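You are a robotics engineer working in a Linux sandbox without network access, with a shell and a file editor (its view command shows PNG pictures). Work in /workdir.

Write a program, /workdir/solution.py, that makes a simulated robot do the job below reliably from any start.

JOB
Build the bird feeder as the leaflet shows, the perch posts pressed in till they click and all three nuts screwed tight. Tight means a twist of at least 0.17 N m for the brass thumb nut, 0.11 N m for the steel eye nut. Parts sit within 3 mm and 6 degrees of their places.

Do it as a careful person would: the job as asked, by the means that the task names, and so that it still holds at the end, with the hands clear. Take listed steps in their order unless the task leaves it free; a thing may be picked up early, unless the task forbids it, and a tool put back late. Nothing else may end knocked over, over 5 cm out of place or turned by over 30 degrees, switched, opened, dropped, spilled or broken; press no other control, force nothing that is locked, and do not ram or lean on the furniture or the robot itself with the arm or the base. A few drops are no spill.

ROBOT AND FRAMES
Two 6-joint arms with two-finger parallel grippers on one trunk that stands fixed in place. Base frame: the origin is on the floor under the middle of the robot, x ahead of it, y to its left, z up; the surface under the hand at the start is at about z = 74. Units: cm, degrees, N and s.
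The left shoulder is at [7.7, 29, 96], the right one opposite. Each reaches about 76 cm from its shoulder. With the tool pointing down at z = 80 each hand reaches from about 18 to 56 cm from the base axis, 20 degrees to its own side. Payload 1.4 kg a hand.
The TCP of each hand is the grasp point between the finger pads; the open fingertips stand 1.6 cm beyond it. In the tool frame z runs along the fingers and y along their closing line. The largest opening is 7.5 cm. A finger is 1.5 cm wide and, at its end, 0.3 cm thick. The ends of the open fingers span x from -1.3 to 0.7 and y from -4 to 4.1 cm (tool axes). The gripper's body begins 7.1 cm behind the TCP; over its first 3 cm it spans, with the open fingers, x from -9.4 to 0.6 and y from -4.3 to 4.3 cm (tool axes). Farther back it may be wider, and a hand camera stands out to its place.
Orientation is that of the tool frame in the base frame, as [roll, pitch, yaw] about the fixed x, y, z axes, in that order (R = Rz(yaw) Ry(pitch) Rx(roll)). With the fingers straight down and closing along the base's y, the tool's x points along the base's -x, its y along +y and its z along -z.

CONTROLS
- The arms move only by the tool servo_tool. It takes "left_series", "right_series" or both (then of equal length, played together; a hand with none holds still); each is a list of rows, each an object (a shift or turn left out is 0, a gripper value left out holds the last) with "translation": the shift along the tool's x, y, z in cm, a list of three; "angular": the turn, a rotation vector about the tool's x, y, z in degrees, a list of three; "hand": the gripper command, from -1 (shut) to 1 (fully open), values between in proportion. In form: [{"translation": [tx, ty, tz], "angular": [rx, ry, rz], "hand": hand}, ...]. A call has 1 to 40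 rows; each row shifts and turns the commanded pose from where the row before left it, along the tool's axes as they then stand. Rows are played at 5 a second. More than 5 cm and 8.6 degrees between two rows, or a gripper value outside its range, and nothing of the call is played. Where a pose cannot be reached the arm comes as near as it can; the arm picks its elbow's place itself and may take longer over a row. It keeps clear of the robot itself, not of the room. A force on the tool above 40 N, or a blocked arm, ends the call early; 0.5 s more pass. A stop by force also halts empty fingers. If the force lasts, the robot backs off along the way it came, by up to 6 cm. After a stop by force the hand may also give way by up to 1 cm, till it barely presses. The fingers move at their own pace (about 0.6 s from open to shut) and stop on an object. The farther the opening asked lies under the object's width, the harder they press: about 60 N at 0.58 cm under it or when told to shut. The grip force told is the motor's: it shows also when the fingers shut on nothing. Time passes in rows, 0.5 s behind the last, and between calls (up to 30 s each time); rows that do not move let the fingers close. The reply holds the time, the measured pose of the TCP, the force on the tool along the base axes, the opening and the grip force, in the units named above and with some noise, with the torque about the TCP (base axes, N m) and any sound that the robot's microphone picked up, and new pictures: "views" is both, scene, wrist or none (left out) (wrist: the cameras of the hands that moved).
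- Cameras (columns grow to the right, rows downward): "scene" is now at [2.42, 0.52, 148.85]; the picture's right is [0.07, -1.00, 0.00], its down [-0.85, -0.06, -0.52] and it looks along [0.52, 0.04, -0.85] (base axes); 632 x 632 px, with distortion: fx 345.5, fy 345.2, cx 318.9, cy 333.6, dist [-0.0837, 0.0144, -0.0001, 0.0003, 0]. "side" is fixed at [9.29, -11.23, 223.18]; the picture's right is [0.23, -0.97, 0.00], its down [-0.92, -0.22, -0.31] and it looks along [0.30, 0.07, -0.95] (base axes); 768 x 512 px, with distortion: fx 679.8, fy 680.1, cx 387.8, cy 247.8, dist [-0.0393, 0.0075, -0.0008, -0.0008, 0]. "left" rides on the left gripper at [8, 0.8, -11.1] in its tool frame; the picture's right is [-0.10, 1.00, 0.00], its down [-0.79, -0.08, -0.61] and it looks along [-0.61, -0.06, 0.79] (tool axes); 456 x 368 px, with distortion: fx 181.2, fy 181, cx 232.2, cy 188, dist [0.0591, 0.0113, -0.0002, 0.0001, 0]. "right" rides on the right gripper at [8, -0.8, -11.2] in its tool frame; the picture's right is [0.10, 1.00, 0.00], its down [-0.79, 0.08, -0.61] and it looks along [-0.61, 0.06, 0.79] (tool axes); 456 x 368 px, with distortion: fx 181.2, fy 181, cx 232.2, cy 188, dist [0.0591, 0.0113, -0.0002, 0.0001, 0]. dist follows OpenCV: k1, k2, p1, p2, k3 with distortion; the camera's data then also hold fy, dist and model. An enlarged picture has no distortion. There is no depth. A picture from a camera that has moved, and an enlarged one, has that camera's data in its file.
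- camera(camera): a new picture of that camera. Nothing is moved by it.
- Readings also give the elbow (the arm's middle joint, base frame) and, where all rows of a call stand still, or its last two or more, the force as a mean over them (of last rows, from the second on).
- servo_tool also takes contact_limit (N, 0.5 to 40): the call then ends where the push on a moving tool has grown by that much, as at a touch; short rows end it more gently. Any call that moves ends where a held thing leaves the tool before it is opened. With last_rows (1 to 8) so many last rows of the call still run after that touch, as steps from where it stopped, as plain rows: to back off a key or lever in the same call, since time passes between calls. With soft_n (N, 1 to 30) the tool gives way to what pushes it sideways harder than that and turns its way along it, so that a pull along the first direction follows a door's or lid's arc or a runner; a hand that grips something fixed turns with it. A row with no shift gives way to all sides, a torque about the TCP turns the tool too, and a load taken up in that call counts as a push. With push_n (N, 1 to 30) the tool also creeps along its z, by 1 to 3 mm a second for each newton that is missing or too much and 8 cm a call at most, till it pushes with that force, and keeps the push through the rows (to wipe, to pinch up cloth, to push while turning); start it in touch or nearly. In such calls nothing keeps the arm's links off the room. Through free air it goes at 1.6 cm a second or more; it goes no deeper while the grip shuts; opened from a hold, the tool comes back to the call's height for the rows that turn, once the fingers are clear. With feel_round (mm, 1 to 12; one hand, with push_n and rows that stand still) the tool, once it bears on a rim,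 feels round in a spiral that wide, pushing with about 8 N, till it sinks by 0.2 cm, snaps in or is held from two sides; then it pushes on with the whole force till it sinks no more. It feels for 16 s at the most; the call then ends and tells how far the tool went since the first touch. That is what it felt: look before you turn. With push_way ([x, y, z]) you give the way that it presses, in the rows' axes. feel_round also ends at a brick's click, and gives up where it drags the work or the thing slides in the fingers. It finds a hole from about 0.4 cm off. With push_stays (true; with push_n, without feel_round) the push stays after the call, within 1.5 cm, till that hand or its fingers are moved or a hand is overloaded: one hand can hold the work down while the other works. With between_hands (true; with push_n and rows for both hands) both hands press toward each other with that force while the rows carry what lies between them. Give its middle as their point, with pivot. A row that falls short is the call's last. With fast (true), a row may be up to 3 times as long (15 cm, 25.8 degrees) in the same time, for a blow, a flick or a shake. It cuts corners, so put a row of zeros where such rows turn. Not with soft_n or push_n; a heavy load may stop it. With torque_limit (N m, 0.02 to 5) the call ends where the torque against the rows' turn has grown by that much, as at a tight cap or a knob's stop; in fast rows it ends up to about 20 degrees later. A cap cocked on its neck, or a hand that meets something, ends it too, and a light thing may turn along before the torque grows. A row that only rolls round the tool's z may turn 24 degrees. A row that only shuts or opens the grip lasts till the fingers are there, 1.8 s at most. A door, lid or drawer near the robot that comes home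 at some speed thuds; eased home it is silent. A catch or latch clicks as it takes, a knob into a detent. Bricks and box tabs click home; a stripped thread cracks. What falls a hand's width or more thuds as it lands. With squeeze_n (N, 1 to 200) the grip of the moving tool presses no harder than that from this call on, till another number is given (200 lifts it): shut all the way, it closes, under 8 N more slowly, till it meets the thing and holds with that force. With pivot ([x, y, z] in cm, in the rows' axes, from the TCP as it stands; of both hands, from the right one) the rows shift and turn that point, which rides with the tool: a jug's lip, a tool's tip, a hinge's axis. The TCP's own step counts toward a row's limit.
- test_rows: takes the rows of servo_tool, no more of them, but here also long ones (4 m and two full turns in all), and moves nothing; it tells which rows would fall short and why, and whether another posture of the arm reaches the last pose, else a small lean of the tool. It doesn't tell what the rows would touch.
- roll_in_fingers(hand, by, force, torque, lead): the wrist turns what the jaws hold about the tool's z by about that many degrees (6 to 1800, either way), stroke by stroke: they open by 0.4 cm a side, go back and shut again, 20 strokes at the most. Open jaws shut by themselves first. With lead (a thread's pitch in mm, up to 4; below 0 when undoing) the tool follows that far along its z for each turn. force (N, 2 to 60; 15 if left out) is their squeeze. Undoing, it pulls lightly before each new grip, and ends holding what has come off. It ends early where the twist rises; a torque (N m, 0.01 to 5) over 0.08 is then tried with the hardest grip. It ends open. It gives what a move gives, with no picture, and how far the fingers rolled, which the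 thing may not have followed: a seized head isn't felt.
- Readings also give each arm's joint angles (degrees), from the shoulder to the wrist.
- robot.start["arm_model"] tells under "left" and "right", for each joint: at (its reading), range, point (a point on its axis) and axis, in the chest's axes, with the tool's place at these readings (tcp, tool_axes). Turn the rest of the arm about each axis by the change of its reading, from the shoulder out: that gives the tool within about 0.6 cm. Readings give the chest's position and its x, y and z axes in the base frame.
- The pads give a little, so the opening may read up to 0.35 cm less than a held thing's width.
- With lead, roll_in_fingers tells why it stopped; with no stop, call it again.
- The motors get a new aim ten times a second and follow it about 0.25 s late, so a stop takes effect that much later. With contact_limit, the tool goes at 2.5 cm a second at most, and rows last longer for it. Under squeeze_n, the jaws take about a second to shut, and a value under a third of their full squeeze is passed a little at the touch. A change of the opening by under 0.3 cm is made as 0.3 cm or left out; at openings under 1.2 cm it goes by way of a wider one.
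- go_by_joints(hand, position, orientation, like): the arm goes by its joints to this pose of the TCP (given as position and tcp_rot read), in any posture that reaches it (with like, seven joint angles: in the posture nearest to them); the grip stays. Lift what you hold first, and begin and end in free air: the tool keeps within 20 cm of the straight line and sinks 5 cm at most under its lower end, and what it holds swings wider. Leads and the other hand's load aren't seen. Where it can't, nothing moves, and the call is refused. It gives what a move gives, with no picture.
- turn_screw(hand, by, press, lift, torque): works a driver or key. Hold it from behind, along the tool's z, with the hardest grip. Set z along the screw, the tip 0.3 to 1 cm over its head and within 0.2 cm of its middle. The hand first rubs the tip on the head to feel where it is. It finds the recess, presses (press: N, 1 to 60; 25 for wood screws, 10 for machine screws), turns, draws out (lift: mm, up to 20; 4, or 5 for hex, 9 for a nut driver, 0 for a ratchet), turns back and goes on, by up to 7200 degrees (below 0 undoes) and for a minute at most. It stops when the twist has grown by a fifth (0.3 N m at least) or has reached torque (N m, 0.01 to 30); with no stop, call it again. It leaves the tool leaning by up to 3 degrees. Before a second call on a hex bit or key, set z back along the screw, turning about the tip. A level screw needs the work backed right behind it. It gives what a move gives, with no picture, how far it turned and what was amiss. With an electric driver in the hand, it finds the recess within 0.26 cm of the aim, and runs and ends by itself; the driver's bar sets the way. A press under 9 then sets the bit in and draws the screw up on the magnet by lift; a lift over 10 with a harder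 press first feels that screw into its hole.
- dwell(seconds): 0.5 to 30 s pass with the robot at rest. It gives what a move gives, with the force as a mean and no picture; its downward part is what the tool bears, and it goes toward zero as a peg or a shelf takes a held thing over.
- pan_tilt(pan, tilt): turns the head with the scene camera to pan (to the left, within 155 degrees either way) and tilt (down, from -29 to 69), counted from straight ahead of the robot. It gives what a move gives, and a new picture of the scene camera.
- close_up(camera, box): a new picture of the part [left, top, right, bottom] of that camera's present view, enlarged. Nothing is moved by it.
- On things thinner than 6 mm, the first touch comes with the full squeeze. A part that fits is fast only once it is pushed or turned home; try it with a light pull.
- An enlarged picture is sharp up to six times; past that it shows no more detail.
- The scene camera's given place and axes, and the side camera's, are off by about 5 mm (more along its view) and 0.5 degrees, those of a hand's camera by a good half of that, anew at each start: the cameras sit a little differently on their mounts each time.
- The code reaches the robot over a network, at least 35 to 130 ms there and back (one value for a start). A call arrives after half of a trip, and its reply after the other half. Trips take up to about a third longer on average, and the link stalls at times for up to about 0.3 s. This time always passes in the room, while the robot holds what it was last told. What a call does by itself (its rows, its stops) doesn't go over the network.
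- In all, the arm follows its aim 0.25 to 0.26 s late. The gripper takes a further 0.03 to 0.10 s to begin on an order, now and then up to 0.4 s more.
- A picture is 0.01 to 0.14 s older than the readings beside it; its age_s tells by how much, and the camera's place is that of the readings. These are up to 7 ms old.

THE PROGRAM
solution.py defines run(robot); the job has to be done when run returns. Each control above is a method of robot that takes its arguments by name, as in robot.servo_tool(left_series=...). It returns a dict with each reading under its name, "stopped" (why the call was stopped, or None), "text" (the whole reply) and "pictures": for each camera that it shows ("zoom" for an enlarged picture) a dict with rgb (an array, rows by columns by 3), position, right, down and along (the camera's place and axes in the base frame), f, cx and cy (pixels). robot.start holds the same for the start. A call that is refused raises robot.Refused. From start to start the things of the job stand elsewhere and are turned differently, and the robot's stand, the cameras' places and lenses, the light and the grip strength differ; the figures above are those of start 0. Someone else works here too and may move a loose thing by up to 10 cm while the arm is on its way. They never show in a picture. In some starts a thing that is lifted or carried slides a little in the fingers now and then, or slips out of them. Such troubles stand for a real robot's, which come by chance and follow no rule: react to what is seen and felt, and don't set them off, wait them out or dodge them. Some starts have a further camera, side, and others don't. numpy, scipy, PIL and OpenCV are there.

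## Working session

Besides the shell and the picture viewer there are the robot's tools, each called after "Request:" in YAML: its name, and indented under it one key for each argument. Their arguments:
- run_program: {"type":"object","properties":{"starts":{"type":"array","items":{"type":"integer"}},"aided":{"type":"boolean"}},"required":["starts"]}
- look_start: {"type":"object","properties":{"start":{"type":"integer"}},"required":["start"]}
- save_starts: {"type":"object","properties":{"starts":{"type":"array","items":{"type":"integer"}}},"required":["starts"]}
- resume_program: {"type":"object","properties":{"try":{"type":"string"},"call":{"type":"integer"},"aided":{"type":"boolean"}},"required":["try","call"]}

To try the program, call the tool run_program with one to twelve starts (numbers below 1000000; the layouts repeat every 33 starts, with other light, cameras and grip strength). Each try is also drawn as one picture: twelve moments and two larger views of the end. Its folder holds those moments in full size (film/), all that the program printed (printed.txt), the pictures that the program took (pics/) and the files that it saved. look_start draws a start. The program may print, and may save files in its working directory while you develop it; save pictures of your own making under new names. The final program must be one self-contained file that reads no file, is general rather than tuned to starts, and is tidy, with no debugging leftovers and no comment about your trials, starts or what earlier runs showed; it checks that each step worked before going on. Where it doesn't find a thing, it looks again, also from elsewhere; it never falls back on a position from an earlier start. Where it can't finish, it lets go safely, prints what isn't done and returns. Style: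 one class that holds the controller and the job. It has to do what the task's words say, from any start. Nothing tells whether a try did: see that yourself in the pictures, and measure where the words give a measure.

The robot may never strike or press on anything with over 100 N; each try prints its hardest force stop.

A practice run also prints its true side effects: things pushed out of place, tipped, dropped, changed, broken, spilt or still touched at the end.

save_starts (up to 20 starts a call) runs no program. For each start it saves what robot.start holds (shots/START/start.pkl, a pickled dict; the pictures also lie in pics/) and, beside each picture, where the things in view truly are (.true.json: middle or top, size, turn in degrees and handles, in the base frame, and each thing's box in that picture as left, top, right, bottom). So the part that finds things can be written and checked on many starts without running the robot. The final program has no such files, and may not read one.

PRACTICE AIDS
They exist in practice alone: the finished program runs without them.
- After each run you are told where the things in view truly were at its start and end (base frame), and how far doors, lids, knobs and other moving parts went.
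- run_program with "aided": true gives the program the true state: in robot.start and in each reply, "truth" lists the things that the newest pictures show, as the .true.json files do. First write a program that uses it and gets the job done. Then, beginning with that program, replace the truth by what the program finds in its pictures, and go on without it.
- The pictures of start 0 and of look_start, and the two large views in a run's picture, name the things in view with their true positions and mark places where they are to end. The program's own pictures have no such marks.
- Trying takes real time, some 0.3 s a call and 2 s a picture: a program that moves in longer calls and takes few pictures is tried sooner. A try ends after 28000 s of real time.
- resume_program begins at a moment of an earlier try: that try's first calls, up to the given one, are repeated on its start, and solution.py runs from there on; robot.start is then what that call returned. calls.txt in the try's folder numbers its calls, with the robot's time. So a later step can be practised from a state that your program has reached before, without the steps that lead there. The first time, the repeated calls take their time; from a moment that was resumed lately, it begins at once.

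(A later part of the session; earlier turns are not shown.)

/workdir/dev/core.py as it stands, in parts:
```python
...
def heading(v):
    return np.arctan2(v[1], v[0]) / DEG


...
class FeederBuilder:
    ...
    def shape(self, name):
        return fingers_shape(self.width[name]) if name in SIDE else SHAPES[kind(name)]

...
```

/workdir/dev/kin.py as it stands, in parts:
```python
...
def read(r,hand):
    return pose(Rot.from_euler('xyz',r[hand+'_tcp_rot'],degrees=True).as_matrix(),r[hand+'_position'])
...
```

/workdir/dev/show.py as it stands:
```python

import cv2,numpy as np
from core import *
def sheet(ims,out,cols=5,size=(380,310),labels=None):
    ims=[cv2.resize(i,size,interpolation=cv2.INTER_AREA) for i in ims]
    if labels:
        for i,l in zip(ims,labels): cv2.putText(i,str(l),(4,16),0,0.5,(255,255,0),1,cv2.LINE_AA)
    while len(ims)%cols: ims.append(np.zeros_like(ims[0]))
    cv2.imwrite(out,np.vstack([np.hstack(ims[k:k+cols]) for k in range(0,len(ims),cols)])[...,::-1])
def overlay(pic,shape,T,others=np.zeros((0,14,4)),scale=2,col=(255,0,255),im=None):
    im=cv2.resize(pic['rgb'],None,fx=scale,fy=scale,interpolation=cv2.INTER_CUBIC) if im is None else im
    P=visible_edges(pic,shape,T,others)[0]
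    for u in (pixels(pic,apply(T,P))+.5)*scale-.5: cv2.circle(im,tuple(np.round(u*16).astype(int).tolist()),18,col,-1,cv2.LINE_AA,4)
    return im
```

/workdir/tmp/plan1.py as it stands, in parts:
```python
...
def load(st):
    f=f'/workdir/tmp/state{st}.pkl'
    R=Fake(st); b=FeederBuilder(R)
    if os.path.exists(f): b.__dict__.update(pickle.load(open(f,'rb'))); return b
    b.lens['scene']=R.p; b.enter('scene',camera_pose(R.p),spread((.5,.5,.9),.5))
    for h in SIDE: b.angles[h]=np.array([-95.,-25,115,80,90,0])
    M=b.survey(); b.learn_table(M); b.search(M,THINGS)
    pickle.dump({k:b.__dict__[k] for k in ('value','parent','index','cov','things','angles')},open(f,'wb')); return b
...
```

```bash
cd /workdir && sed -n '/#60 52s MOVE/,/SNAP 94/p' runs/026_start0/out.txt | cut -c1-200 | head -70; grep -A3 -E "^(6[0-9]|7[0-9]) " runs/026_start0/moves.txt | cut -c1-220 | head -40; ls runs/026_start0 | grep -v -E "^f0"; cat tools/pics.py
```

```text
#60 52s MOVE wedge left fit cost 2.7 w3.9 tilt 11 slant 0 to [52.03 10.44 75.16] grasp at [-1.97  0.    2.62]
   [29] left floor s0.84 n363 part0.59 moved0.12 odd1
   [30] left rod 2 s0.00 n0 part0.00 moved0.00 odd0
   [31] left wedge s0.80 n175 part1.00 moved0.11 odd4
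   [32] left rod 1 s0.00 n0 part0.00 moved0.00 odd0
   [33] left wedge s0.77 n175 part1.00 moved0.06 odd1
   [34] left wedge s0.75 n175 part1.00 moved0.12 odd2
   [35] left wedge s0.73 n175 part1.00 moved0.03 odd1
#69 59s before closing [-0.03 -0.07 -0.04  0.   -0.    0.  ] [-2.0, 0.3, 0.6]
#70 60s closed 3.84 3.94
   [36] left wedge s0.71 n146 part0.83 moved0.05 odd0
#72 62s in hand [ 0.08  0.    0.02 -0.14  0.16  0.21]
   [37] scene floor s0.84 n271 part0.44 moved0.02 odd0
#74 64s SETBACK stopped in row 5 (left hand): the held thing left the tool; the commanded pose is now the measured one [('install', 2485), ('carry_out', 2019), ('fit_in', 2138), ('bring_over', 2075), 
SNAP 74 setback t=64 wall 140 cpu 11 {'servo_tool': 59, 'pan_tilt': 2, 'close_up': 67}
   [38] scene floor s0.79 n603 part0.98 moved0.03 odd1
   [39] scene roof s0.83 n425 part1.00 moved0.06 odd0
   [40] scene end 1 s0.84 n247 part0.88 moved0.02 odd0
   [41] scene rack s0.64 n194 part0.73 moved0.04 odd0
   [42] scene end 2 s0.75 n168 part0.83 moved0.04 odd0
   [43] scene pane 1 s0.79 n156 part0.72 moved0.04 odd0
   [44] scene pane 2 s0.72 n156 part0.72 moved0.01 odd0
   [45] scene holder s0.77 n240 part0.92 moved0.02 odd0
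   [46] scene rail 1 s0.84 n259 part0.94 moved0.02 odd1
   [47] scene rail 2 s0.86 n277 part1.00 moved0.02 odd0
   [48] scene cup 1 s0.82 n131 part1.00 moved0.08 odd1
   [49] scene cup 2 s0.82 n130 part1.01 moved0.06 odd1
   [50] scene post 1 s0.78 n111 part0.87 moved0.03 odd0
   [51] scene post 2 s0.74 n137 part1.00 moved0.04 odd0
   [52] scene post 3 s0.72 n130 part0.98 moved0.04 odd1
   [53] scene post 4 s0.80 n99 part0.74 moved0.04 odd1
   [54] scene thumb 1 s0.80 n92 part1.01 moved0.03 odd1
   [55] scene thumb 2 s0.73 n79 part1.00 moved0.02 odd1
   [56] scene pan 1 s0.64 n150 part1.00 moved0.03 odd4
   [57] scene pan 2 s0.59 n151 part1.00 moved0.04 odd3
   [58] scene bar s0.66 n183 part0.76 moved0.09 odd5
   [59] scene eye s0.63 n98 part1.00 moved0.03 odd1
#88 73s confirm wedge [0.29 0.17 0.28 0.08] needs 0.51 colour 0.21 part 0.70
#89 73s confirm wedge [0.19 0.11 0.11 0.23] needs 0.51 colour 0.40 part 0.81
#90 73s confirm wedge [0.13 0.27 0.17 0.13] needs 0.52 colour 0.27 part 0.88
#91 73s confirm wedge [0.21 0.27 0.29 0.29] needs 0.48 colour 0.21 part 0.73
#92 73s confirm wedge [0.25 0.21 0.26 0.09] needs 0.50 colour 0.16 part 1.00
#93 73s confirm wedge [0.29 0.15 0.19 0.25] needs 0.50 colour 0.26 part 0.86
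#94 73s confirm wedge [0.71 0.35 0.33 0.31] needs 0.39 colour 0.74 part 0.83
missing []
#94 73s None
#94 73s SETBACK wedge is out of reach [('install', 2483), ('make_way', 2413)]
SNAP 94 setback t=73 wall 181 cpu 17 {'servo_tool': 68, 'pan_tilt': 2, 'close_up': 92, 'go_by_joints': 0}
61 53.5 (1.5) servo_tool {} rows[3] l p[36.41, 15.38, 82.58] F[-0.2, 0.0, 0.4] M[0.02, -0.01, -0.01] w6.27 f0.0
64 54.8 (1.3) servo_tool {} rows[2] l p[36.58, 15.16, 78.61] F[0.5, -0.6, 0.8] M[-0.02, 0.04, -0.04] w6.27 f0.0
66 55.7 (0.8) servo_tool {} rows[1] l p[36.39, 15.25, 78.29] F[-0.4, 0.3, 0.3] M[0.03, 0.04, -0.02] w6.27 f0.0
67 57.5 (1.9) servo_tool {} rows[6] l p[36.34, 15.29, 76.61] F[0.0, 0.1, 1.1] M[-0.03, 0.02, -0.02] w6.27 f0.2
69 58.6 (1.0) servo_tool {} rows[1] l p[36.46, 15.26, 76.46] F[-2.0, 0.3, 0.6] M[-0.01, -0.03, 0.01] w6.27 f0.1
70 60.1 (1.9) servo_tool {'squeeze_n': 45} rows[1] l p[36.48, 15.27, 76.47] F[0.0, 0.0, 1.1] M[-0.13, -0.07, -0.01] w3.84 f40.4
71 61.6 (2.3) servo_tool {} rows[4] l p[36.36, 15.39, 80.23] F[1.1, -0.3, -1.2] M[0.01, -0.03, -0.02] w3.84 f41.3
74 64.4 (3.5) servo_tool {} rows[9] l p[46.96, 15.28, 94.68] F[-2.1, 2.9, -0.8] M[-0.04, -0.03, -0.03] w0.0 f44.0
    stopped in row 5 (left hand): the held thing left the tool; the commanded pose is now the measured one
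75 65.4 (2.0) servo_tool {} rows[1] l p[46.96, 15.28, 94.69] F[-0.2, -0.4, 0.1] M[-0.01, 0.03, 0.02] w1.2 f0.1
76 66.8 (1.4) servo_tool {} rows[4] l p[46.88, 15.32, 98.69] F[-4.0, 1.5, -1.5] M[-0.01, -0.01, 0.02] w1.2 f0.1
77 67.6 (0.8) go_by_joints {'hand': 'left', 'position': [46.88, 15.32, 98.69], 'like': [22.9, 35.6, 0.0, 55.5, 78.4, 87.3, -45.8], 'orientation': [174.3, 9.200000000000001, 110.59999999999997]} rows[0] l p[46.9, 15.32, 9
78 73.3 (5.8) servo_tool {} rows[25] l p[-5.58, 49.94, 88.93] F[0.2, 0.1, 0.8] M[0.0, -0.04, -0.01] w1.2 f0.0
calls.txt
film
film.png
moves.txt
out.txt
pics
printed.txt
snap0043.pkl
snap0060.pkl
snap0074.pkl
snap0094.pkl
snap0103.pkl
snap0112.pkl
snap0121.pkl
solution.py
survey103.jpg
survey112.jpg
survey121.jpg
survey33.jpg
survey94.jpg
#!/usr/bin/env python3
"""pics.py [RUN] k1 k2 ... | a-b  -> tmp/a.jpg of the fit overlays"""
import sys,glob,os,cv2; sys.path.insert(0,'/workdir/dev')
from show import sheet
a=sys.argv[1:]; d=sorted(glob.glob('/workdir/runs/*_start*'))[-1]
if '_' in a[0]: d='/workdir/runs/'+a.pop(0)
fs=sorted(glob.glob(d+'/f0*.jpg')+glob.glob(d+'/f1*.jpg')+glob.glob(d+'/f2*.jpg')); out=[]
for x in a:
    lo,hi=(map(int,x.split('-')) if '-' in x else (int(x),int(x)))
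    out+=[f for f in fs if lo<=int(f[-8:-4])<=hi]
n=len(out); cols=1 if n==1 else 2 if n<=4 else 3 if n<=9 else 4 if n<=16 else 5
w={1:800,2:600,3:450,4:360,5:300}[cols]
if os.path.exists('/workdir/tmp/a.jpg'): os.remove('/workdir/tmp/a.jpg')
sheet([cv2.imread(f)[...,::-1] for f in out],'/workdir/tmp/a.jpg',cols,(w,int(w*.8)),[f[-8:-4] for f in out])
```

View /workdir/runs/026_start0/film.png

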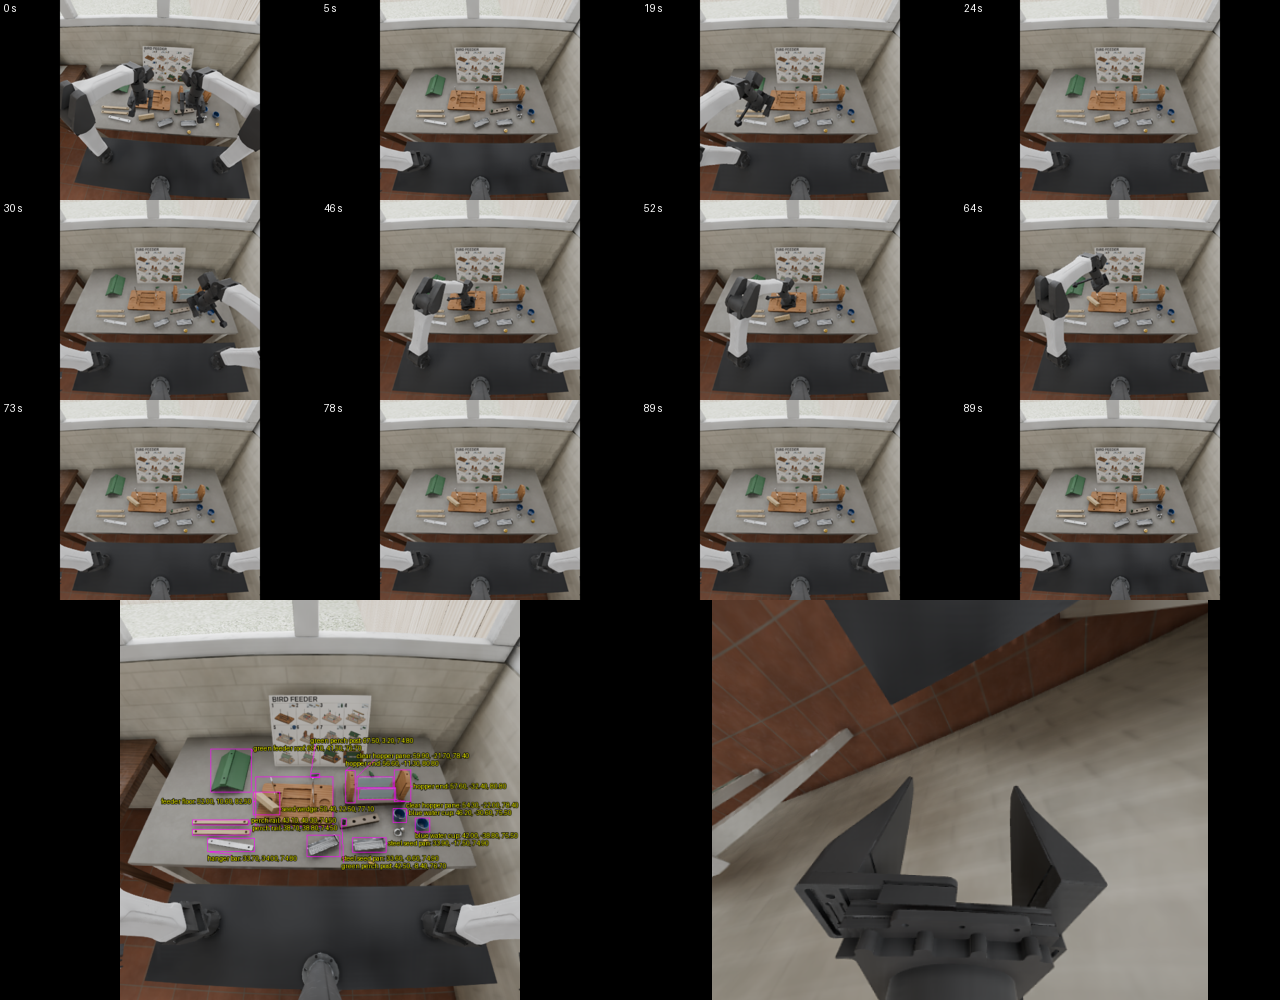

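```bash
cd /workdir && cat src/10_shapes.py | sed -n 60,261p; cat tmp/ld.py; python3 -c "
import cv2
im=cv2.imread('runs/026_start0/survey94.jpg'); print(im.shape)
h,w=im.shape[:2]; cv2.imwrite('tmp/a.jpg',cv2.resize(im[int(h*.25):int(h*.85),int(w*.2):int(w*.6)],None,fx=2,fy=2))"
```

```text
    edges = rim(outline, high, gap) + (rim(outline, low, gap, -1) if bottom else [])
    for k, p in enumerate(outline):
        if faces[k] @ faces[k - 1] < 0.85:
            edges += line([*p, low], [*p, high], faces[k - 1], faces[k], gap)
    return edges


def tube(a, b, radius, gap):
    return line(a, b, np.zeros(3), np.zeros(3), gap, radius) + line(a, b, np.zeros(3), np.zeros(3), gap, -radius)


def moved_edges(T, edges):
    E = np.array(edges)
    return list(np.c_[apply(T, E[:, :3]), (E[:, 3:12].reshape(-1, 3) @ T[:3, :3].T).reshape(-1, 9), E[:, 12]])


def make_shape(edges, solids, colour=None, shrink=0.06):
    """Solids are given by their corners; they hide their own edges only from `shrink` inside on."""
    solids = [np.asarray(s, float) for s in solids]
    edges = np.array(edges)
    corners = np.vstack(solids)
    return dict(edges=edges, solids=np.array([hull(s) for s in solids]), pieces=solids, corners=corners, colour=colour,
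                shrink=shrink, middle=(corners.min(0) + corners.max(0)) / 2, size=np.ptp(corners, axis=0),
                bounds=np.array([box(*zip(s.min(0), s.max(0))) for s in solids]))


ALONG_X = frame([[0, 0, 1], [1, 0, 0], [0, 1, 0]], np.zeros(3))   # turns a y-z profile into a bar along x


def floor_shape(top=1.7, rod=7.4):
    z = top - 0.07
    edges = prism(rectangle(15, 9.5, 1.2), 0, top, 0.5) + rim(rectangle(5.81, 2.08), z, 0.5, hole=True)
    for s in (1, -1):
        for hole in (rectangle(5.81, 2.12, 0, (0, 4.9 * s)), rectangle(0.98, 4.57, 0, (rod * s, 0)),
                     circle(2.18, (11.8 * s, 0)), circle(0.52, (10 * s, 8.2), 12), circle(0.52, (10 * s, -8.2), 12)):
            edges += rim(hole, z, 0.5, hole=True)
    return make_shape(edges, [extrude(rectangle(15, 9.5, 1.2), 0, top)], 'wood', 0.15)


def pan_shape(a=5.7, b=1.98, high=1.8, corner=0.42):
    walls = [box((-a, a), (s * b, s * (b - 0.1)), (0, high)) for s in (1, -1)]
    walls += [box((s * a, s * (a - 0.1)), (-b, b), (0, high)) for s in (1, -1)]
    return make_shape(prism(rectangle(a, b, corner), 0, high, 0.3),
                      walls + [box((-a, a), (-b, b), (0, 0.12))], 'steel', 0.03)


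def wedge_shape(a=5.7, b=1.97, side=1.74, high=3.6):
    profile = [(-b, 0), (b, 0), (b, side), (0, high), (-b, side)]
    return make_shape(moved_edges(ALONG_X, prism(profile, -a, a, 0.3)),
                      [apply(ALONG_X, extrude(profile, -a, a))], 'pale')


def lathe(profile, gap, corners):
    """Edges of a round body from its profile (radius, z), which runs upward with the body on its left."""
    profile, edges = np.array(profile, float), []
    sides = unit(np.diff(profile, axis=0))
    faces = sides[:, ::-1] * [1, -1]
    for (r, low), (R, high) in zip(profile[:-1], profile[1:]):
        if r == R:
            edges += tube((0, 0, low), (0, 0, high), r, gap)
    for (r, z), before, after in zip(profile[1:-1], faces[:-1], faces[1:]):
        if before[0] * after[1] - before[1] * after[0] > 0.6:
            edges += [np.r_[r * c, z, -c[1], c[0], 0, before[0] * c, before[1], after[0] * c, after[1], 0]
                      for c in circle(1, corners=corners)]
    return edges


def drums(*pieces):
    return [extrude(circle(r, corners=12), low, high) for r, low, high in pieces]


def post_shape(foot=0.495, body=0.797, pin=0.395, low=0.76, high=2.77, top=4.05, bevel=0.06):
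    profile = [(0, 0), (foot - bevel, 0), (foot, bevel), (foot, low), (body, low), (body, high), (pin, high),
               (pin, top - bevel), (pin - bevel, top), (0, top)]
    return make_shape(lathe(profile, 0.12, 20), drums((foot, 0, low), (body, low, high), (pin, high, top)), 'green')


def rod_shape(radius=0.3, thread=14.97, top=16.9, bevel=0.11):
    profile = [(0, thread), (radius, thread), (radius, top - bevel), (radius - bevel, top), (0, top)]
    return make_shape(lathe(profile, 0.08, 12), drums((radius, 1.7, top)), 'steel', 0.08)


def cup_shape(foot=2.06, outer=2.41, inner=2.1, low=1.0, ledge=1.7, high=3.0):
    edges = lathe([(0, 0), (foot, 0), (foot, low), (outer, ledge), (outer, high), (0, high)], 0.15, 48)
    return make_shape(edges + rim(circle(inner, corners=36), high, 1, hole=True),
                      drums((foot, 0, ledge), (outer, ledge, high)), 'blue', 0.1)


def thumb_shape(hub=0.9, outer=1.23, low=0.48, high=1.38, hole=0.33):
    edges = lathe([(0, 0), (hub, 0), (hub, low), (outer, low), (outer, high), (0, high)], 0.15, 36)
    return make_shape(edges + rim(circle(hole, corners=16), high, 1, hole=True),
                      drums((hub, 0, low), (outer, low, high)), 'brass')


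def eye_shape(collar=1.0, high=1.11, centre=2.69, ring=1.28, wire=0.33, hole=0.33):
    points = np.insert(circle(ring, (0, centre)), 1, 0, 1)
    edges = lathe([(0, 0), (collar, 0), (collar, high), (0, high)], 0.15, 28) + rim(circle(hole, corners=10), 0, 1, -1, True)
    for a, b in zip(points, np.roll(points, -1, 0)):
        edges += tube(a, b, wire, 1)
    ball = wire * np.vstack([np.eye(3), -np.eye(3), unit(box((-1, 1), (-1, 1), (-1, 1)))])
    solids = [np.vstack([points[k] + ball, points[(k + 3) % 24] + ball]) for k in range(0, 24, 3)]
    return make_shape(edges, solids + drums((collar, 0, high)), 'steel', 0.1)


def strip_shape(a, b, high, corner, holes, radius, colour, stud=None, sunk=0.07):
    """A flat bar with holes along it and perhaps a stud (radius, top) in its middle."""
    edges, solids = prism(rectangle(a, b, corner), 0, high, 0.3), [extrude(rectangle(a, b, corner), 0, high)]
    for x in holes:
        edges += rim(circle(radius, (x, 0), 16), high - sunk, 0.2, hole=True)
    if stud:
        edges += tube((0, 0, high), (0, 0, stud[1]), stud[0], 0.2)
        solids.append(extrude(circle(stud[0], corners=8), high, stud[1]))
    return make_shape(edges, solids, colour, 0.1)


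def rail_shape(a=11.3, b=0.9, high=0.97, corner=0.4, hole=10.0, radius=0.45):
    return strip_shape(a, b, high, corner, (hole, -hole), radius, 'pale')


def bar_shape(a=9.0, b=0.99, high=0.79, corner=0.4, hole=7.4, radius=0.365, stud=0.29, top=1.6):
    return strip_shape(a, b, high, corner, (hole, -hole), radius, 'steel', (stud, top))


def holder_shape(a=8.0, b=1.7, high=1.38, corner=0.4, pitch=4.2, radius=0.585):
    return strip_shape(a, b, high, corner, pitch * np.array([-1.5, -0.5, 0.5, 1.5]), radius, 'drab')


def end_shape(a=0.895, b=4.47, eave=10.42, high=12.5, ridge=1.18, groove=3.39, wide=0.21, deep=0.54, stop=3.0, bore=0.355):
    """Its two grooves face +x."""
    profile = [(-b, 0), (b, 0), (b, eave), (ridge, high), (-ridge, high), (-b, eave)]
    edges = moved_edges(ALONG_X, prism(profile, -a, a, 0.4)) + rim(circle(bore, corners=12), high - 0.05, 0.2, hole=True)
    for y, s in itertools.product((groove, -groove), (1, -1)):
        lip, slope = y + s * wide, (high - eave) / (b - ridge)
        mouth = (a, lip, eave + slope * (b - abs(lip)))
        edges += line((a, lip, stop), mouth, (1, 0, 0), (0, -s, 0), 0.4)
        edges += line(mouth, np.add(mouth, (-deep, 0, 0)), (0, slope * np.sign(y), 1), (0, -s, 0), 0.14)
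    return make_shape(edges, [apply(ALONG_X, extrude(profile, -a, a))], 'wood', 0.1)


def pane_shape(a=6.9, b=0.15, high=7.6):
    return make_shape(prism(rectangle(a, b), 0, high, 0.3), [box((-a, a), (-b, b), (0, high))], 'glass', 0.04)


def roof_shape(a=10.5, b=7.2, ridge=1.2, top=5.5, under=3.7, thick=0.79, hole=7.4, radius=0.36):
    beam = [(-ridge, under), (ridge, under), (ridge, top), (-ridge, top)]
    slope = np.array([(ridge, under), (b, 0), (b, thick), (ridge, under + thick)])
    edges, solids = prism(beam, -a, a, 0.4), [extrude(beam, -a, a)]
    for profile in (slope, slope[::-1] * [-1, 1]):
        edges += prism(profile, -a, a, 0.5)
        solids.append(extrude(profile, -a, a))
    edges = moved_edges(ALONG_X, edges)
    for x in (hole, -hole):
        edges += rim(circle(radius, (x, 0), 16), top - 0.05, 0.2, hole=True)
    return make_shape(edges, [apply(ALONG_X, s) for s in solids], 'green', 0.08)


def rack_shape(a=12.46, b=5.41, high=1.98, corner=0.58):
    return make_shape(prism(rectangle(a, b, corner), 0, high, 0.4), [extrude(rectangle(a, b, corner), 0, high)], 'drab')


def leaflet_shape(a=21.1, slant=30.3, lean=32):
    """The leaflet on its stand; it faces -x and its lower edge lies on the y axis."""
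    sheet = turn(1, lean) @ ALONG_X
    edges = rim(rectangle(a, slant / 2, 0, (0, slant / 2)), 0, 0.6, -1)
    corners = apply(sheet, box((-a, a), (0, slant), (0,)))
    return make_shape(moved_edges(sheet, edges), [np.vstack([corners, corners * [1, 1, 0]])], 'paper', 0.3)


SHAPES = dict(floor=floor_shape(), pan=pan_shape(), wedge=wedge_shape(), post=post_shape(), rail=rail_shape(),
              cup=cup_shape(), end=end_shape(), pane=pane_shape(), roof=roof_shape(), bar=bar_shape(),
              thumb=thumb_shape(), eye=eye_shape(), rack=rack_shape(), holder=holder_shape(), leaflet=leaflet_shape(),
              rod=rod_shape())
ROUND = ('post', 'cup', 'thumb', 'rod')
NUTS = ('thumb', 'eye')
for _kind, _shape in SHAPES.items():
    _shape['headings'] = 1 if _kind in ROUND else dict(end=360, leaflet=70).get(_kind, 180)

# The ways in which a kind can rest, as turns about its x and y; the first is how it is laid out.
RESTS = dict(pan=[(0, 0), (180, 0), (90, 0)], wedge=[(0, 0), (137, 0), (90, 0)], post=[(90, 0), (0, 0), (180, 0)],
             rail=[(0, 0), (90, 0)], cup=[(0, 0), (180, 0), (90, 0)], pane=[(0, 0), (90, 0)],
             end=[(0, 0), (0, 90), (0, -90), (90, 0)], roof=[(0, 0), (142, 0)], bar=[(0, 0), (131, 0), (90, 0)],
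             thumb=[(0, 0), (180, 0), (90, 0)], eye=[(101, 0), (0, 0)])

# Mean and spread of each material's tones, counted from the table's.
COLOURS = dict(wood=((-0.15, 0.85, 0.0), (0.45, 0.25, 0.11)), pale=((0.05, 0.36, 0.05), (0.45, 0.16, 0.08)),
               brass=((0.1, 0.9, 0.28), (0.5, 0.35, 0.13)), drab=((-0.35, 0.2, 0.0), (0.5, 0.12, 0.06)),
               green=((-0.4, -0.1, 0.48), (0.45, 0.16, 0.2)), blue=((-0.5, -0.9, 0.0), (0.5, 0.35, 0.15)),
               glass=((0.0, -0.22, 0.07), (0.4, 0.14, 0.07)), steel=((0.15, -0.1, 0.0), (0.6, 0.13, 0.07)),
               paper=((0.2, -0.05, 0.0), (0.4, 0.15, 0.08)))


def kind(name):
    return name.split()[0]


def rests(name):
    """The poses of a thing that rests on z = 0 with its middle over the origin."""
    shape, poses = SHAPES[kind(name)], []
    for roll, pitch in RESTS.get(kind(name), [(0, 0)]):
        T = turn(1, pitch) @ turn(0, roll) @ shift(*-shape['middle'])
        poses.append(shift(0, 0, -apply(T, shape['corners'])[:, 2].min()) @ T)
    return poses
import sys,pickle,time; sys.path.insert(0,'/workdir/dev')
from rig import *
class NoRobot:
    n=0;t=0
def ld(f):
    b=Dev.__new__(Dev); b.__dict__.update(pickle.load(open('/workdir/runs/'+f,'rb'))); b.robot=NoRobot(); return b
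(629, 1144, 3)
```

View /workdir/tmp/a.jpg

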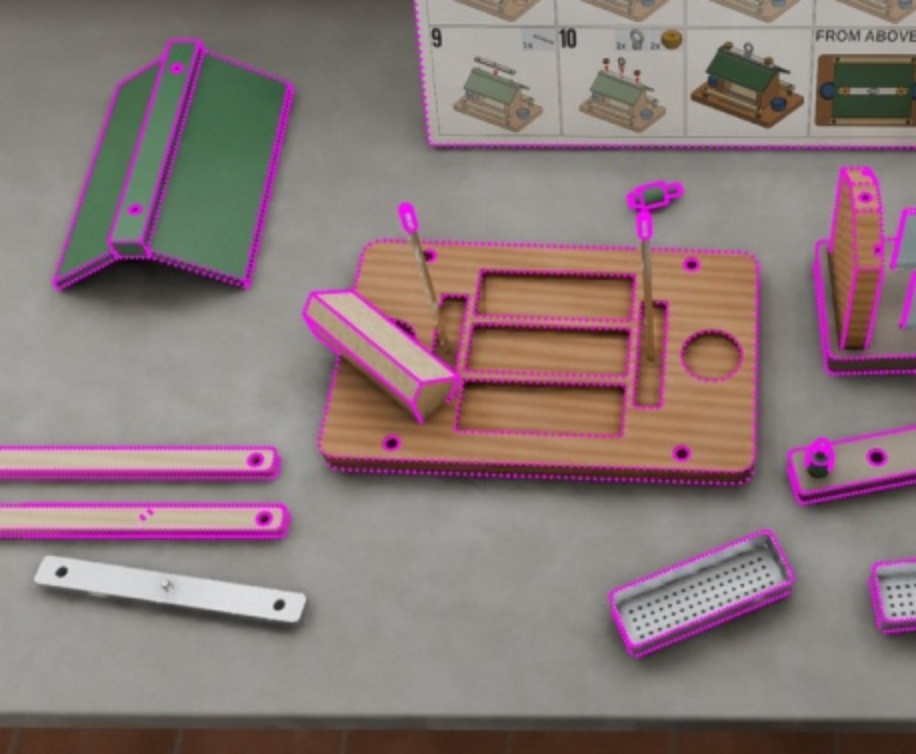

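```bash
cd /workdir && sed -n '/^#200 196s MOVE/,/^SNAP 311/p' runs/026_start10/out.txt | cut -c1-120 | awk '{ if ($1 ~ /^\[/) printf "%s%s:%s/%s/%s ", $1,$2,$3 ($4 ~ /^s/ ? "" : $4), ($4 ~ /^s/ ? $4 : $5), $NF; else print "\n" $0 }' | grep -v '^$' | cut -c1-260 | head -120
```

```text
#200 196s MOVE post 3 left fit cost 1.9 w1.6 tilt 45 slant 0 to [34.57 11.39 75.08] grasp at [0.   0.88 2.7 ]
[126]left:floor/s0.82/odd6 [127]left:pan2/s0.87/odd4 [128]left:rod2/s0.76/odd3 [129]left:wedge/s0.85/odd1 [130]left:post3/s0.66/odd2 [131]left:post3/s0.70/odd3 [132]left:post3/s0.62/odd0 
#212 216s before closing [ 0.06 -0.14  0.    0.    0.    0.  ] [0.6, 0.2, 0.0]
#213 218s closed 1.46 1.59
[133]left:post3/s0.59/odd3 
#215 219s in hand [ 0.07 -0.02  0.01 -0.28  0.58 -0.48]
[134]scene:floor/s0.87/odd0 [135]scene:floor/s0.89/odd0 [136]left:floor/s0.79/odd4 [137]left:rod1/s0.00/odd0 [138]left:pan2/s0.84/odd10 [139]left:roof/s0.89/odd1 [140]left:post3/s0.51/odd1 [141]scene:floor/s0.00/odd0 [142]scene:post3/s0.00/odd0 [143]left:floor
#226 227s aimed 0
      off [-0.03 -0.03  1.  ]
#227 229s pushed [-2.4, 0.0, 5.4]
[145]scene:floor/s0.86/odd0 [146]left:floor/s0.76/odd2 [147]left:post3/s0.55/odd0 
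      off [0.45 0.09 0.64]
#231 231s aimed 1
      off [-0.01 -0.03  0.98]
#232 232s pushed [-0.1, -0.4, 3.6]
[148]scene:floor/s0.87/odd0 [149]left:floor/s0.77/odd2 [150]left:post3/s0.53/odd0 
      off [0.42 0.08 0.67]
#239 237s aimed 2
      off [0.02 0.09 1.02]
#240 238s pushed [-0.6, 0.5, 4.6]
[151]scene:floor/s0.86/odd0 [152]left:floor/s0.80/odd2 [153]left:post3/s0.53/odd0 
      off [0.39 0.23 0.67]
#247 243s aimed 3
      off [-0.02  0.11  0.96]
#248 244s pushed [-0.1, -0.3, 3.7]
[154]scene:floor/s0.86/odd0 [155]left:floor/s0.77/odd2 [156]left:post3/s0.55/odd0 
      off [0.39 0.06 0.67]
#252 246s aimed 4
      off [-0.    0.05  1.03]
#253 248s pushed [-1.4, 1.0, 3.9]
[157]scene:floor/s0.86/odd0 [158]left:floor/s0.74/odd2 [159]left:post3/s0.55/odd0 
      off [0.39 0.14 0.71]
#260 252s aimed 5
      off [ 0.05 -0.03  0.98]
#261 254s pushed [-0.7, 0.8, 4.4]
[160]scene:floor/s0.86/odd0 [161]left:floor/s0.75/odd2 [162]left:post3/s0.55/odd0 
      off [ 0.57 -0.    0.68]
#267 257s aimed 6
      off [0.12 0.02 0.99]
#268 259s pushed [-1.7, -1.7, 4.0]
[163]scene:floor/s0.87/odd0 [164]left:floor/s0.70/odd2 [165]left:post3/s0.55/odd0 
      off [0.66 0.05 0.7 ]
#275 263s aimed 7
      off [-0.15  0.18  1.01]
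#276 265s pushed [1.2, -0.6, 1.2]
[166]scene:floor/s0.86/odd0 [167]left:floor/s0.74/odd2 [168]left:post3/s0.54/odd0 
      off [0.16 0.1  0.49]
#282 268s aimed 8
      off [ 0.03 -0.15  0.99]
#283 270s pushed [-3.1, -0.7, 5.6]
[169]scene:floor/s0.85/odd0 [170]left:floor/s0.75/odd3 [171]left:post3/s0.54/odd0 
      off [ 0.29 -0.03  0.54]
#288 273s aimed 9
      off [0.09 0.06 1.03]
#289 274s pushed [-1.4, -0.6, 4.0]
[172]scene:floor/s0.87/odd0 [173]left:floor/s0.74/odd2 [174]left:post3/s0.53/odd0 
      off [0.52 0.09 0.7 ]
#296 279s aimed 10
      off [-0.14  0.2   1.03]
#297 280s pushed [-1.0, -1.5, 4.0]
[175]scene:floor/s0.85/odd0 [176]left:floor/s0.72/odd3 [177]left:post3/s0.55/odd0 
      off [0.35 0.21 0.74]
#304 285s aimed 11
      off [-0.2  -0.18  0.97]
#305 286s pushed [-0.7, 0.5, 0.9]
[178]scene:floor/s0.87/odd0 [179]left:floor/s0.80/odd2 [180]left:post3/s0.54/odd0 
      off [0.17 0.   0.18]
[181]scene:floor/s0.89/odd0 [182]left:floor/s0.76/odd1 [183]left:post3/s0.56/odd4 
      off [0.11 0.01 0.03]
#311 289s left at [True] True
SNAP 311 ('install', ('post',)) t=289 wall 483 cpu 28 {'servo_tool': 285, 'pan_tilt': 3, 'close_up': 165}
```

```bash
cd /workdir && awk '$1>=216 && $1<=260 || $1>=296 && $1<=311' runs/026_start10/moves.txt | cut -c1-150; python3 tools/pics.py 026_start10 144 147 180 183
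```

```text
217 223.1 (3.7) servo_tool {} rows[14] l p[33.98, 11.78, 82.21] F[-0.8, 0.3, 0.2] M[0.0, -0.01, 0.03] w1.46 f48.5
221 224.7 (1.5) servo_tool {} rows[3] l p[33.97, 12.01, 78.83] F[-0.4, -0.9, 0.5] M[0.0, 0.01, 0.05] w1.46 f48.5
224 225.7 (1.0) servo_tool {} rows[1] l p[34.02, 11.98, 78.56] F[-0.1, -0.9, -0.4] M[0.02, 0.02, 0.01] w1.46 f48.5
225 226.5 (0.8) servo_tool {} rows[1] l p[34.01, 12.1, 78.47] F[-0.3, -0.7, 0.0] M[-0.02, 0.03, 0.02] w1.46 f48.4
226 227.2 (0.8) servo_tool {} rows[1] l p[33.97, 12.1, 78.5] F[-0.3, -0.4, -1.1] M[0.03, 0.01, 0.04] w1.46 f48.0
227 228.8 (2.0) servo_tool {} rows[5] l p[34.04, 12.29, 78.13] F[-2.4, 0.0, 5.4] M[-0.03, 0.08, 0.04] w1.46 f48.5
230 230.1 (1.4) servo_tool {} rows[2] l p[34.07, 12.16, 78.62] F[0.8, -0.3, -1.0] M[-0.02, -0.02, 0.0] w1.46 f48.3
231 230.9 (0.9) servo_tool {} rows[1] l p[33.99, 12.13, 78.47] F[-0.2, -0.3, -1.2] M[0.02, 0.01, 0.01] w1.46 f48.2
232 232.4 (1.9) servo_tool {} rows[5] l p[34.06, 12.27, 78.15] F[-0.1, -0.4, 3.6] M[-0.02, 0.02, 0.02] w1.46 f47.6
235 233.7 (1.4) servo_tool {} rows[2] l p[33.92, 12.24, 78.57] F[-0.9, -0.9, -0.6] M[0.03, -0.06, 0.01] w1.46 f48.6
236 234.5 (1.0) servo_tool {} rows[1] l p[33.92, 12.24, 78.56] F[-0.2, -1.1, -0.5] M[0.02, 0.0, -0.04] w1.46 f48.6
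237 235.2 (0.9) servo_tool {} rows[1] l p[34.03, 12.09, 78.62] F[0.4, 0.6, 0.4] M[0.04, -0.02, -0.03] w1.46 f48.4
238 236.0 (1.7) servo_tool {} rows[1] l p[33.98, 12.09, 78.4] F[-0.2, -0.9, -0.8] M[0.0, -0.02, -0.02] w1.46 f48.1
239 236.8 (1.2) servo_tool {} rows[1] l p[33.89, 12.15, 78.5] F[0.4, -1.2, -0.4] M[0.0, -0.04, 0.03] w1.46 f48.4
240 238.3 (1.8) servo_tool {} rows[5] l p[33.91, 12.24, 78.14] F[-0.6, 0.5, 4.6] M[0.0, 0.08, 0.02] w1.46 f48.5
243 239.6 (1.9) servo_tool {} rows[2] l p[33.92, 12.17, 78.6] F[0.9, -0.6, -0.8] M[-0.02, -0.03, 0.03] w1.46 f48.7
244 240.4 (0.9) servo_tool {} rows[1] l p[33.88, 12.11, 78.49] F[-0.3, 0.0, 0.3] M[0.02, 0.0, 0.03] w1.46 f47.9
245 241.1 (0.9) servo_tool {} rows[1] l p[33.96, 12.17, 78.42] F[0.1, 0.0, -0.3] M[0.0, -0.05, -0.05] w1.46 f48.7
246 241.9 (0.8) servo_tool {} rows[1] l p[33.87, 12.11, 78.42] F[0.6, -0.1, -2.3] M[-0.01, 0.01, 0.0] w1.46 f48.7
247 242.7 (0.9) servo_tool {} rows[1] l p[33.87, 12.11, 78.42] F[0.4, -1.2, -1.3] M[0.02, -0.02, 0.01] w1.46 f48.3
248 244.2 (1.9) servo_tool {} rows[5] l p[34.06, 12.2, 78.12] F[-0.1, -0.3, 3.7] M[0.02, 0.03, 0.03] w1.46 f48.6
251 245.5 (1.2) servo_tool {} rows[2] l p[34.01, 12.09, 78.68] F[0.5, 0.5, -0.7] M[0.0, -0.03, -0.04] w1.46 f48.8
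252 246.3 (0.8) servo_tool {} rows[1] l p[33.92, 12.1, 78.48] F[0.6, -0.1, 0.4] M[0.02, 0.01, -0.01] w1.46 f49.1
253 247.9 (1.8) servo_tool {} rows[5] l p[33.99, 12.19, 78.12] F[-1.4, 1.0, 3.9] M[-0.04, 0.04, -0.01] w1.46 f48.3
256 249.2 (1.2) servo_tool {} rows[2] l p[33.98, 12.01, 78.51] F[-0.2, -0.4, -0.3] M[0.02, -0.05, 0.01] w1.46 f48.4
257 249.9 (1.0) servo_tool {} rows[1] l p[33.92, 12.19, 78.55] F[-0.1, -1.9, -1.3] M[0.02, -0.03, -0.02] w1.46 f49.0
258 250.7 (0.8) servo_tool {} rows[1] l p[33.93, 12.26, 78.45] F[-0.1, -0.2, 0.8] M[-0.04, -0.03, -0.03] w1.46 f47.9
259 251.4 (0.9) servo_tool {} rows[1] l p[33.95, 12.15, 78.43] F[0.1, -0.2, -0.5] M[0.0, 0.02, 0.0] w1.46 f48.2
260 252.2 (0.8) servo_tool {} rows[1] l p[34.04, 12.15, 78.44] F[-0.7, 0.6, 0.3] M[-0.04, 0.03, 0.01] w1.46 f48.3
296 278.8 (0.9) servo_tool {} rows[1] l p[33.8, 11.93, 78.44] F[-0.6, 0.8, 0.0] M[0.01, 0.03, -0.02] w1.46 f48.2
297 280.3 (2.3) servo_tool {} rows[5] l p[33.91, 12.1, 78.12] F[-1.0, -1.5, 4.0] M[-0.02, 0.09, 0.02] w1.46 f48.4
300 281.6 (1.5) servo_tool {} rows[2] l p[33.8, 12.14, 78.74] F[0.3, -2.1, -1.0] M[0.02, -0.02, 0.02] w1.46 f48.6
301 282.4 (1.2) servo_tool {} rows[1] l p[34.08, 11.83, 78.42] F[-0.4, 1.3, 1.4] M[0.03, 0.0, 0.01] w1.46 f48.5
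302 283.2 (1.2) servo_tool {} rows[1] l p[34.16, 11.82, 78.4] F[-0.2, 0.5, 0.0] M[-0.02, 0.0, 0.01] w1.46 f48.7
303 283.9 (1.3) servo_tool {} rows[1] l p[34.19, 11.91, 78.41] F[-0.5, 1.5, 0.8] M[-0.03, 0.01, 0.01] w1.46 f48.0
304 284.7 (1.1) servo_tool {} rows[1] l p[34.2, 11.79, 78.43] F[0.5, -0.7, -0.5] M[0.04, -0.01, 0.01] w1.46 f48.8
305 286.3 (2.2) servo_tool {} rows[5] l p[34.21, 11.9, 77.68] F[-0.7, 0.5, 0.9] M[0.03, 0.02, 0.01] w1.46 f48.3
308 287.6 (1.2) servo_tool {} rows[1] l p[34.21, 11.9, 77.66] F[-0.3, -0.4, -0.5] M[-0.01, 0.0, 0.02] w1.96 f0.0
309 288.9 (1.5) servo_tool {} rows[4] l p[34.18, 11.94, 81.58] F[0.7, -1.1, 0.0] M[-0.03, 0.0, 0.0] w1.96 f0.1Traceback (most recent call last):
  File "/workdir/tools/pics.py", line 14, in <module>
    sheet([cv2.imread(f)[...,::-1] for f in out],'/workdir/tmp/a.jpg',cols,(w,int(w*.8)),[f[-8:-4] for f in out])
    ~~~~~^^^^^^^^^^^^^^^^^^^^^^^^^^^^^^^^^^^^^^^^^^^^^^^^^^^^^^^^^^^^^^^^^^^^^^^^^^^^^^^^^^^^^^^^^^^^^^^^^^^^^^^^
  File "/workdir/dev/show.py", line 9, in sheet
    cv2.imwrite(out,np.vstack([np.hstack(ims[k:k+cols]) for k in range(0,len(ims),cols)])[...,::-1])
                    ~~~~~~~~~^^^^^^^^^^^^^^^^^^^^^^^^^^^^^^^^^^^^^^^^^^^^^^^^^^^^^^^^^^^^
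    return _nx.concatenate(arrs, 0, dtype=dtype, casting=casting)
           ~~~~~~~~~~~~~~~^^^^^^^^^^^^^^^^^^^^^^^^^^^^^^^^^^^^^^^
ValueError: need at least one array to concatenate
```

View /workdir/tmp/a.jpg

```text
The path /workdir/tmp/a.jpg does not exist. Please provide a valid path.
```

```bash
cd /workdir && ls runs/026_start10 | head -20; ls runs/026_start10 | wc -l; du -sh runs/026_start10; ls runs/026_start10/pics | wc -l; ls runs/026_start10/pics | sed -n 300,310p; ls runs/026_start0 | wc -l; ls runs/026_start10 | grep -v "^f" | tr '\n' ' '; tail -5 runs/026_start10/printed.txt
```

```text
calls.txt
f0001.jpg
f0005.jpg
f0006.jpg
f0010.jpg
f0014.jpg
f0015.jpg
f0019.jpg
f0020.jpg
f0024.jpg
f0025.jpg
f0026.jpg
f0027.jpg
f0027.pkl
f0028.jpg
f0029.jpg
f0030.jpg
f0034.jpg
f0034.pkl
f0035.jpg
1402
880M	runs/026_start10
1990
117_zoom.png
1180_zoom.json
1180_zoom.png
1181_zoom.json
1181_zoom.png
1182_zoom.json
1182_zoom.png
1188_zoom.json
1188_zoom.png
1189_zoom.json
1189_zoom.png
52
calls.txt moves.txt out.txt pics printed.txt snap0044.pkl snap0045.pkl snap0090.pkl snap0124.pkl snap0177.pkl snap0178.pkl snap0311.pkl snap0327.pkl snap0334.pkl snap0398.pkl snap0416.pkl snap0446.pkl snap0463.pkl snap0514.pkl snap0529.pkl snap0672.pkl snap0753.pkl snap0800.pkl snap0830.pkl snap0883.pkl snap0930.pkl snap1052.pkl snap1106.pkl snap1266.pkl snap1332.pkl snap1391.pkl snap1453.pkl snap1626.pkl snap1784.pkl snap1884.pkl snap1929.pkl snap1939.pkl solution.py survey1064.jpg survey1278.jpg survey1342.jpg survey1401.jpg survey1638.jpg survey1796.jpg survey1896.jpg survey1939.jpg survey34.jpg survey347.jpg survey684.jpg 
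```

```bash
cd /workdir && python3 - <<'E'
s=open('tools/pics.py').read()
s=s.replace("out+=[f for f in fs if lo<=int(f[-8:-4])<=hi]","out+=[f for f in fs if lo<=int(f[-8:-4])<=hi] or [f for f in fs if int(f[-8:-4])<=lo][-1:]")
open('tools/pics.py','w').write(s)
E
df -h /workdir | tail -1; python3 tools/pics.py 026_start10 144 147 180 183
```

```text
/dev/vda        252G  4.5G   77G   6% /
```

View /workdir/tmp/a.jpg

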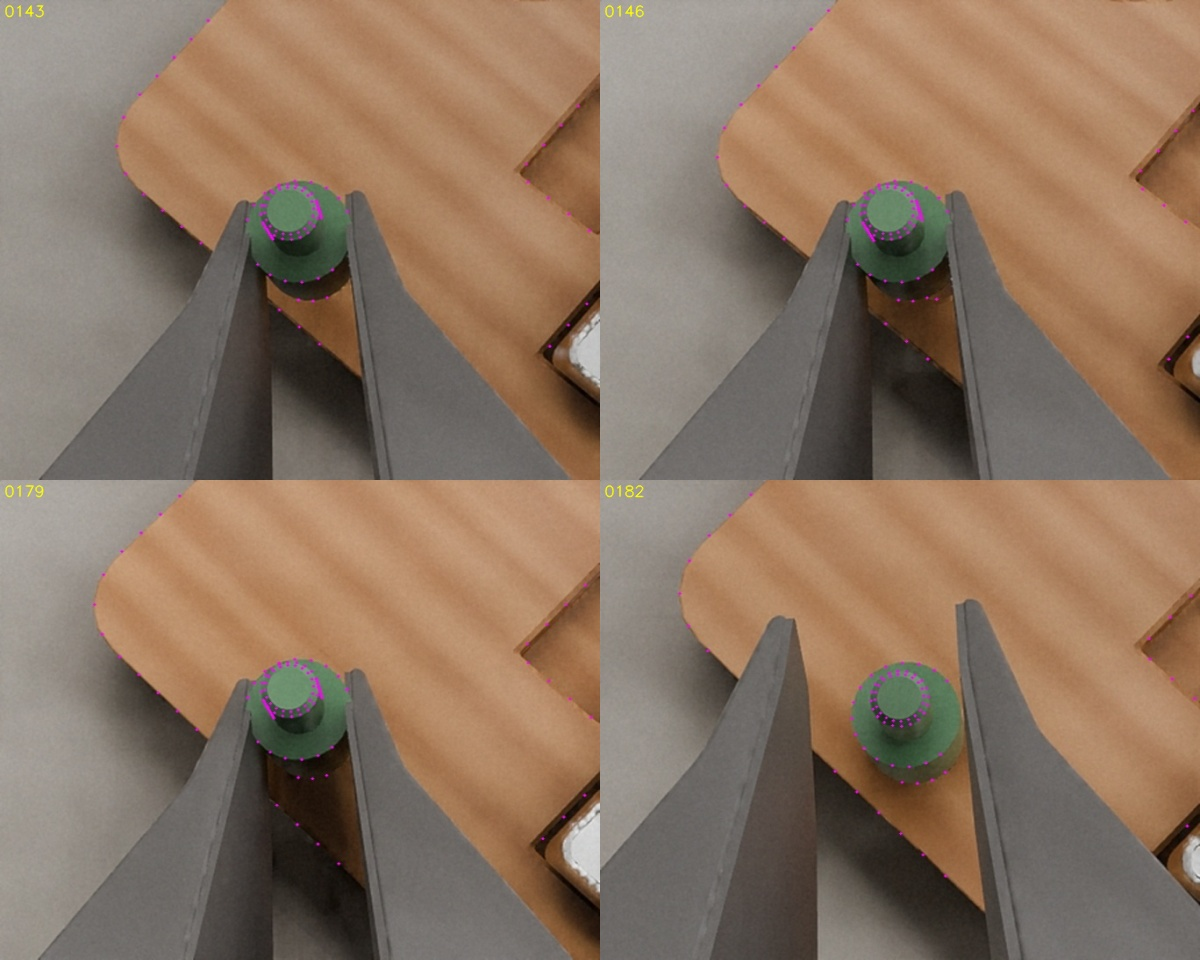

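```bash
cd /workdir && cat > tmp/t.py <<'E'
import sys; sys.path.insert(0,'tmp')
from ld import *
import glob
for f in sorted(glob.glob('runs/026_start10/f0*.pkl')):
    k=int(f[-8:-4])
    if 133<=k<=183:
        d=pickle.load(open(f,'rb')); P=d['poses']
        F=inv(P['floor']); A=F@P['post 3']; T=F@P['left']
        print(k,d['pic']['camera'],'foot',A[:3,3],'axis',A[:2,2]/DEG,'tool',T[:3,3],'tz',T[:3,2]/DEG,'floor',P['floor'][:3,3],round(heading(P['floor'][:2,0]),2), 'inhand',(inv(P['left'])@P['post 3'])[:3,3])
E
python3 tmp/t.py; sed -n 224,228p runs/026_start10/calls.txt | cut -c1-600
```

```text
133 left foot [-3.93 16.13  4.64] axis [57.2   3.19] tool [-1.25 16.29  5.57] tz [-40.11  -2.55 -40.84] floor [42.06  0.85 74.05] 86.07 inhand [-1.25 -0.    2.55]
140 left foot [9.79 8.4  5.63] axis [ 0.15 -0.16] tool [9.22 8.99 8.37] tz [ 28.78 -28.9  -40.24] floor [42.06  0.85 74.05] 86.12 inhand [-1.38  0.    2.5 ]
141 scene foot [9.83 8.19 2.3 ] axis [ 0.47 -0.32] tool [9.28 8.77 5.03] tz [ 28.65 -28.92 -40.32] floor [42.06  0.85 74.05] 86.12 inhand [-1.38 -0.01  2.5 ]
143 left foot [10.09  8.39  2.31] axis [ 0.27 -0.41] tool [9.53 8.96 5.04] tz [ 28.83 -28.82 -40.27] floor [42.06  0.85 74.05] 86.12 inhand [-1.38 -0.01  2.5 ]
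146 left foot [10.45  8.29  1.62] axis [-1.73  0.87] tool [9.79 8.94 4.32] tz [ 29.89 -30.05 -38.56] floor [42.06  0.86 74.05] 86.1 inhand [-1.38 -0.01  2.5 ]
149 left foot [10.42  8.28  1.65] axis [-0.74  0.53] tool [9.81 8.91 4.36] tz [ 29.27 -29.81 -39.2 ] floor [42.06  0.86 74.05] 86.09 inhand [-1.38 -0.01  2.49]
152 left foot [10.39  8.44  1.65] axis [-0.92  0.23] tool [9.77 9.05 4.36] tz [ 29.42 -29.62 -39.24] floor [42.06  0.86 74.05] 86.08 inhand [-1.38 -0.02  2.49]
155 left foot [10.39  8.26  1.65] axis [-0.94  0.71] tool [9.79 8.91 4.36] tz [ 28.79 -30.59 -38.96] floor [42.07  0.86 74.05] 86.08 inhand [-1.38 -0.02  2.49]
158 left foot [10.39  8.35  1.69] axis [-0.93  0.46] tool [9.78 8.98 4.4 ] tz [ 28.93 -30.32 -39.07] floor [42.07  0.86 74.05] 86.07 inhand [-1.38 -0.02  2.49]
161 left foot [10.57  8.2   1.66] axis [-1.23  0.67] tool [9.95 8.84 4.36] tz [ 29.23 -30.41 -38.78] floor [42.07  0.86 74.05] 86.07 inhand [-1.39 -0.02  2.49]
164 left foot [10.66  8.26  1.68] axis [-1.52  0.58] tool [10.01  8.88  4.37] tz [ 30.15 -29.66 -38.65] floor [42.07  0.86 74.05] 86.06 inhand [-1.39 -0.02  2.48]
167 left foot [10.15  8.31  1.47] axis [-0.31  0.51] tool [9.56 8.93 4.18] tz [ 29.08 -29.88 -39.3 ] floor [42.07  0.86 74.05] 86.05 inhand [-1.39 -0.02  2.48]
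170 left foot [10.29  8.18  1.52] axis [-0.32  0.53] tool [9.74 8.84 4.23] tz [ 27.16 -31.67 -39.27] floor [42.07  0.86 74.05] 86.06 inhand [-1.39 -0.02  2.48]
173 left foot [10.52  8.3   1.69] axis [-1.46  0.28] tool [9.87 8.91 4.38] tz [ 30.02 -29.59 -38.81] floor [42.07  0.86 74.05] 86.05 inhand [-1.38 -0.02  2.48]
176 left foot [10.35  8.42  1.72] axis [-0.99  1.01] tool [9.75 9.08 4.41] tz [ 28.58 -31.16 -38.66] floor [42.07  0.86 74.05] 86.06 inhand [-1.39 -0.02  2.48]
179 left foot [10.17  8.21  1.16] axis [-0.27 -0.07] tool [9.55 8.77 3.88] tz [ 30.72 -27.79 -39.58] floor [42.07  0.86 74.05] 86.05 inhand [-1.38 -0.02  2.48]
224 225.7 s servo_tool
225 226.5 s servo_tool
226 227.2 s servo_tool
227 228.8 s servo_tool
228 228.9 s close_up
```

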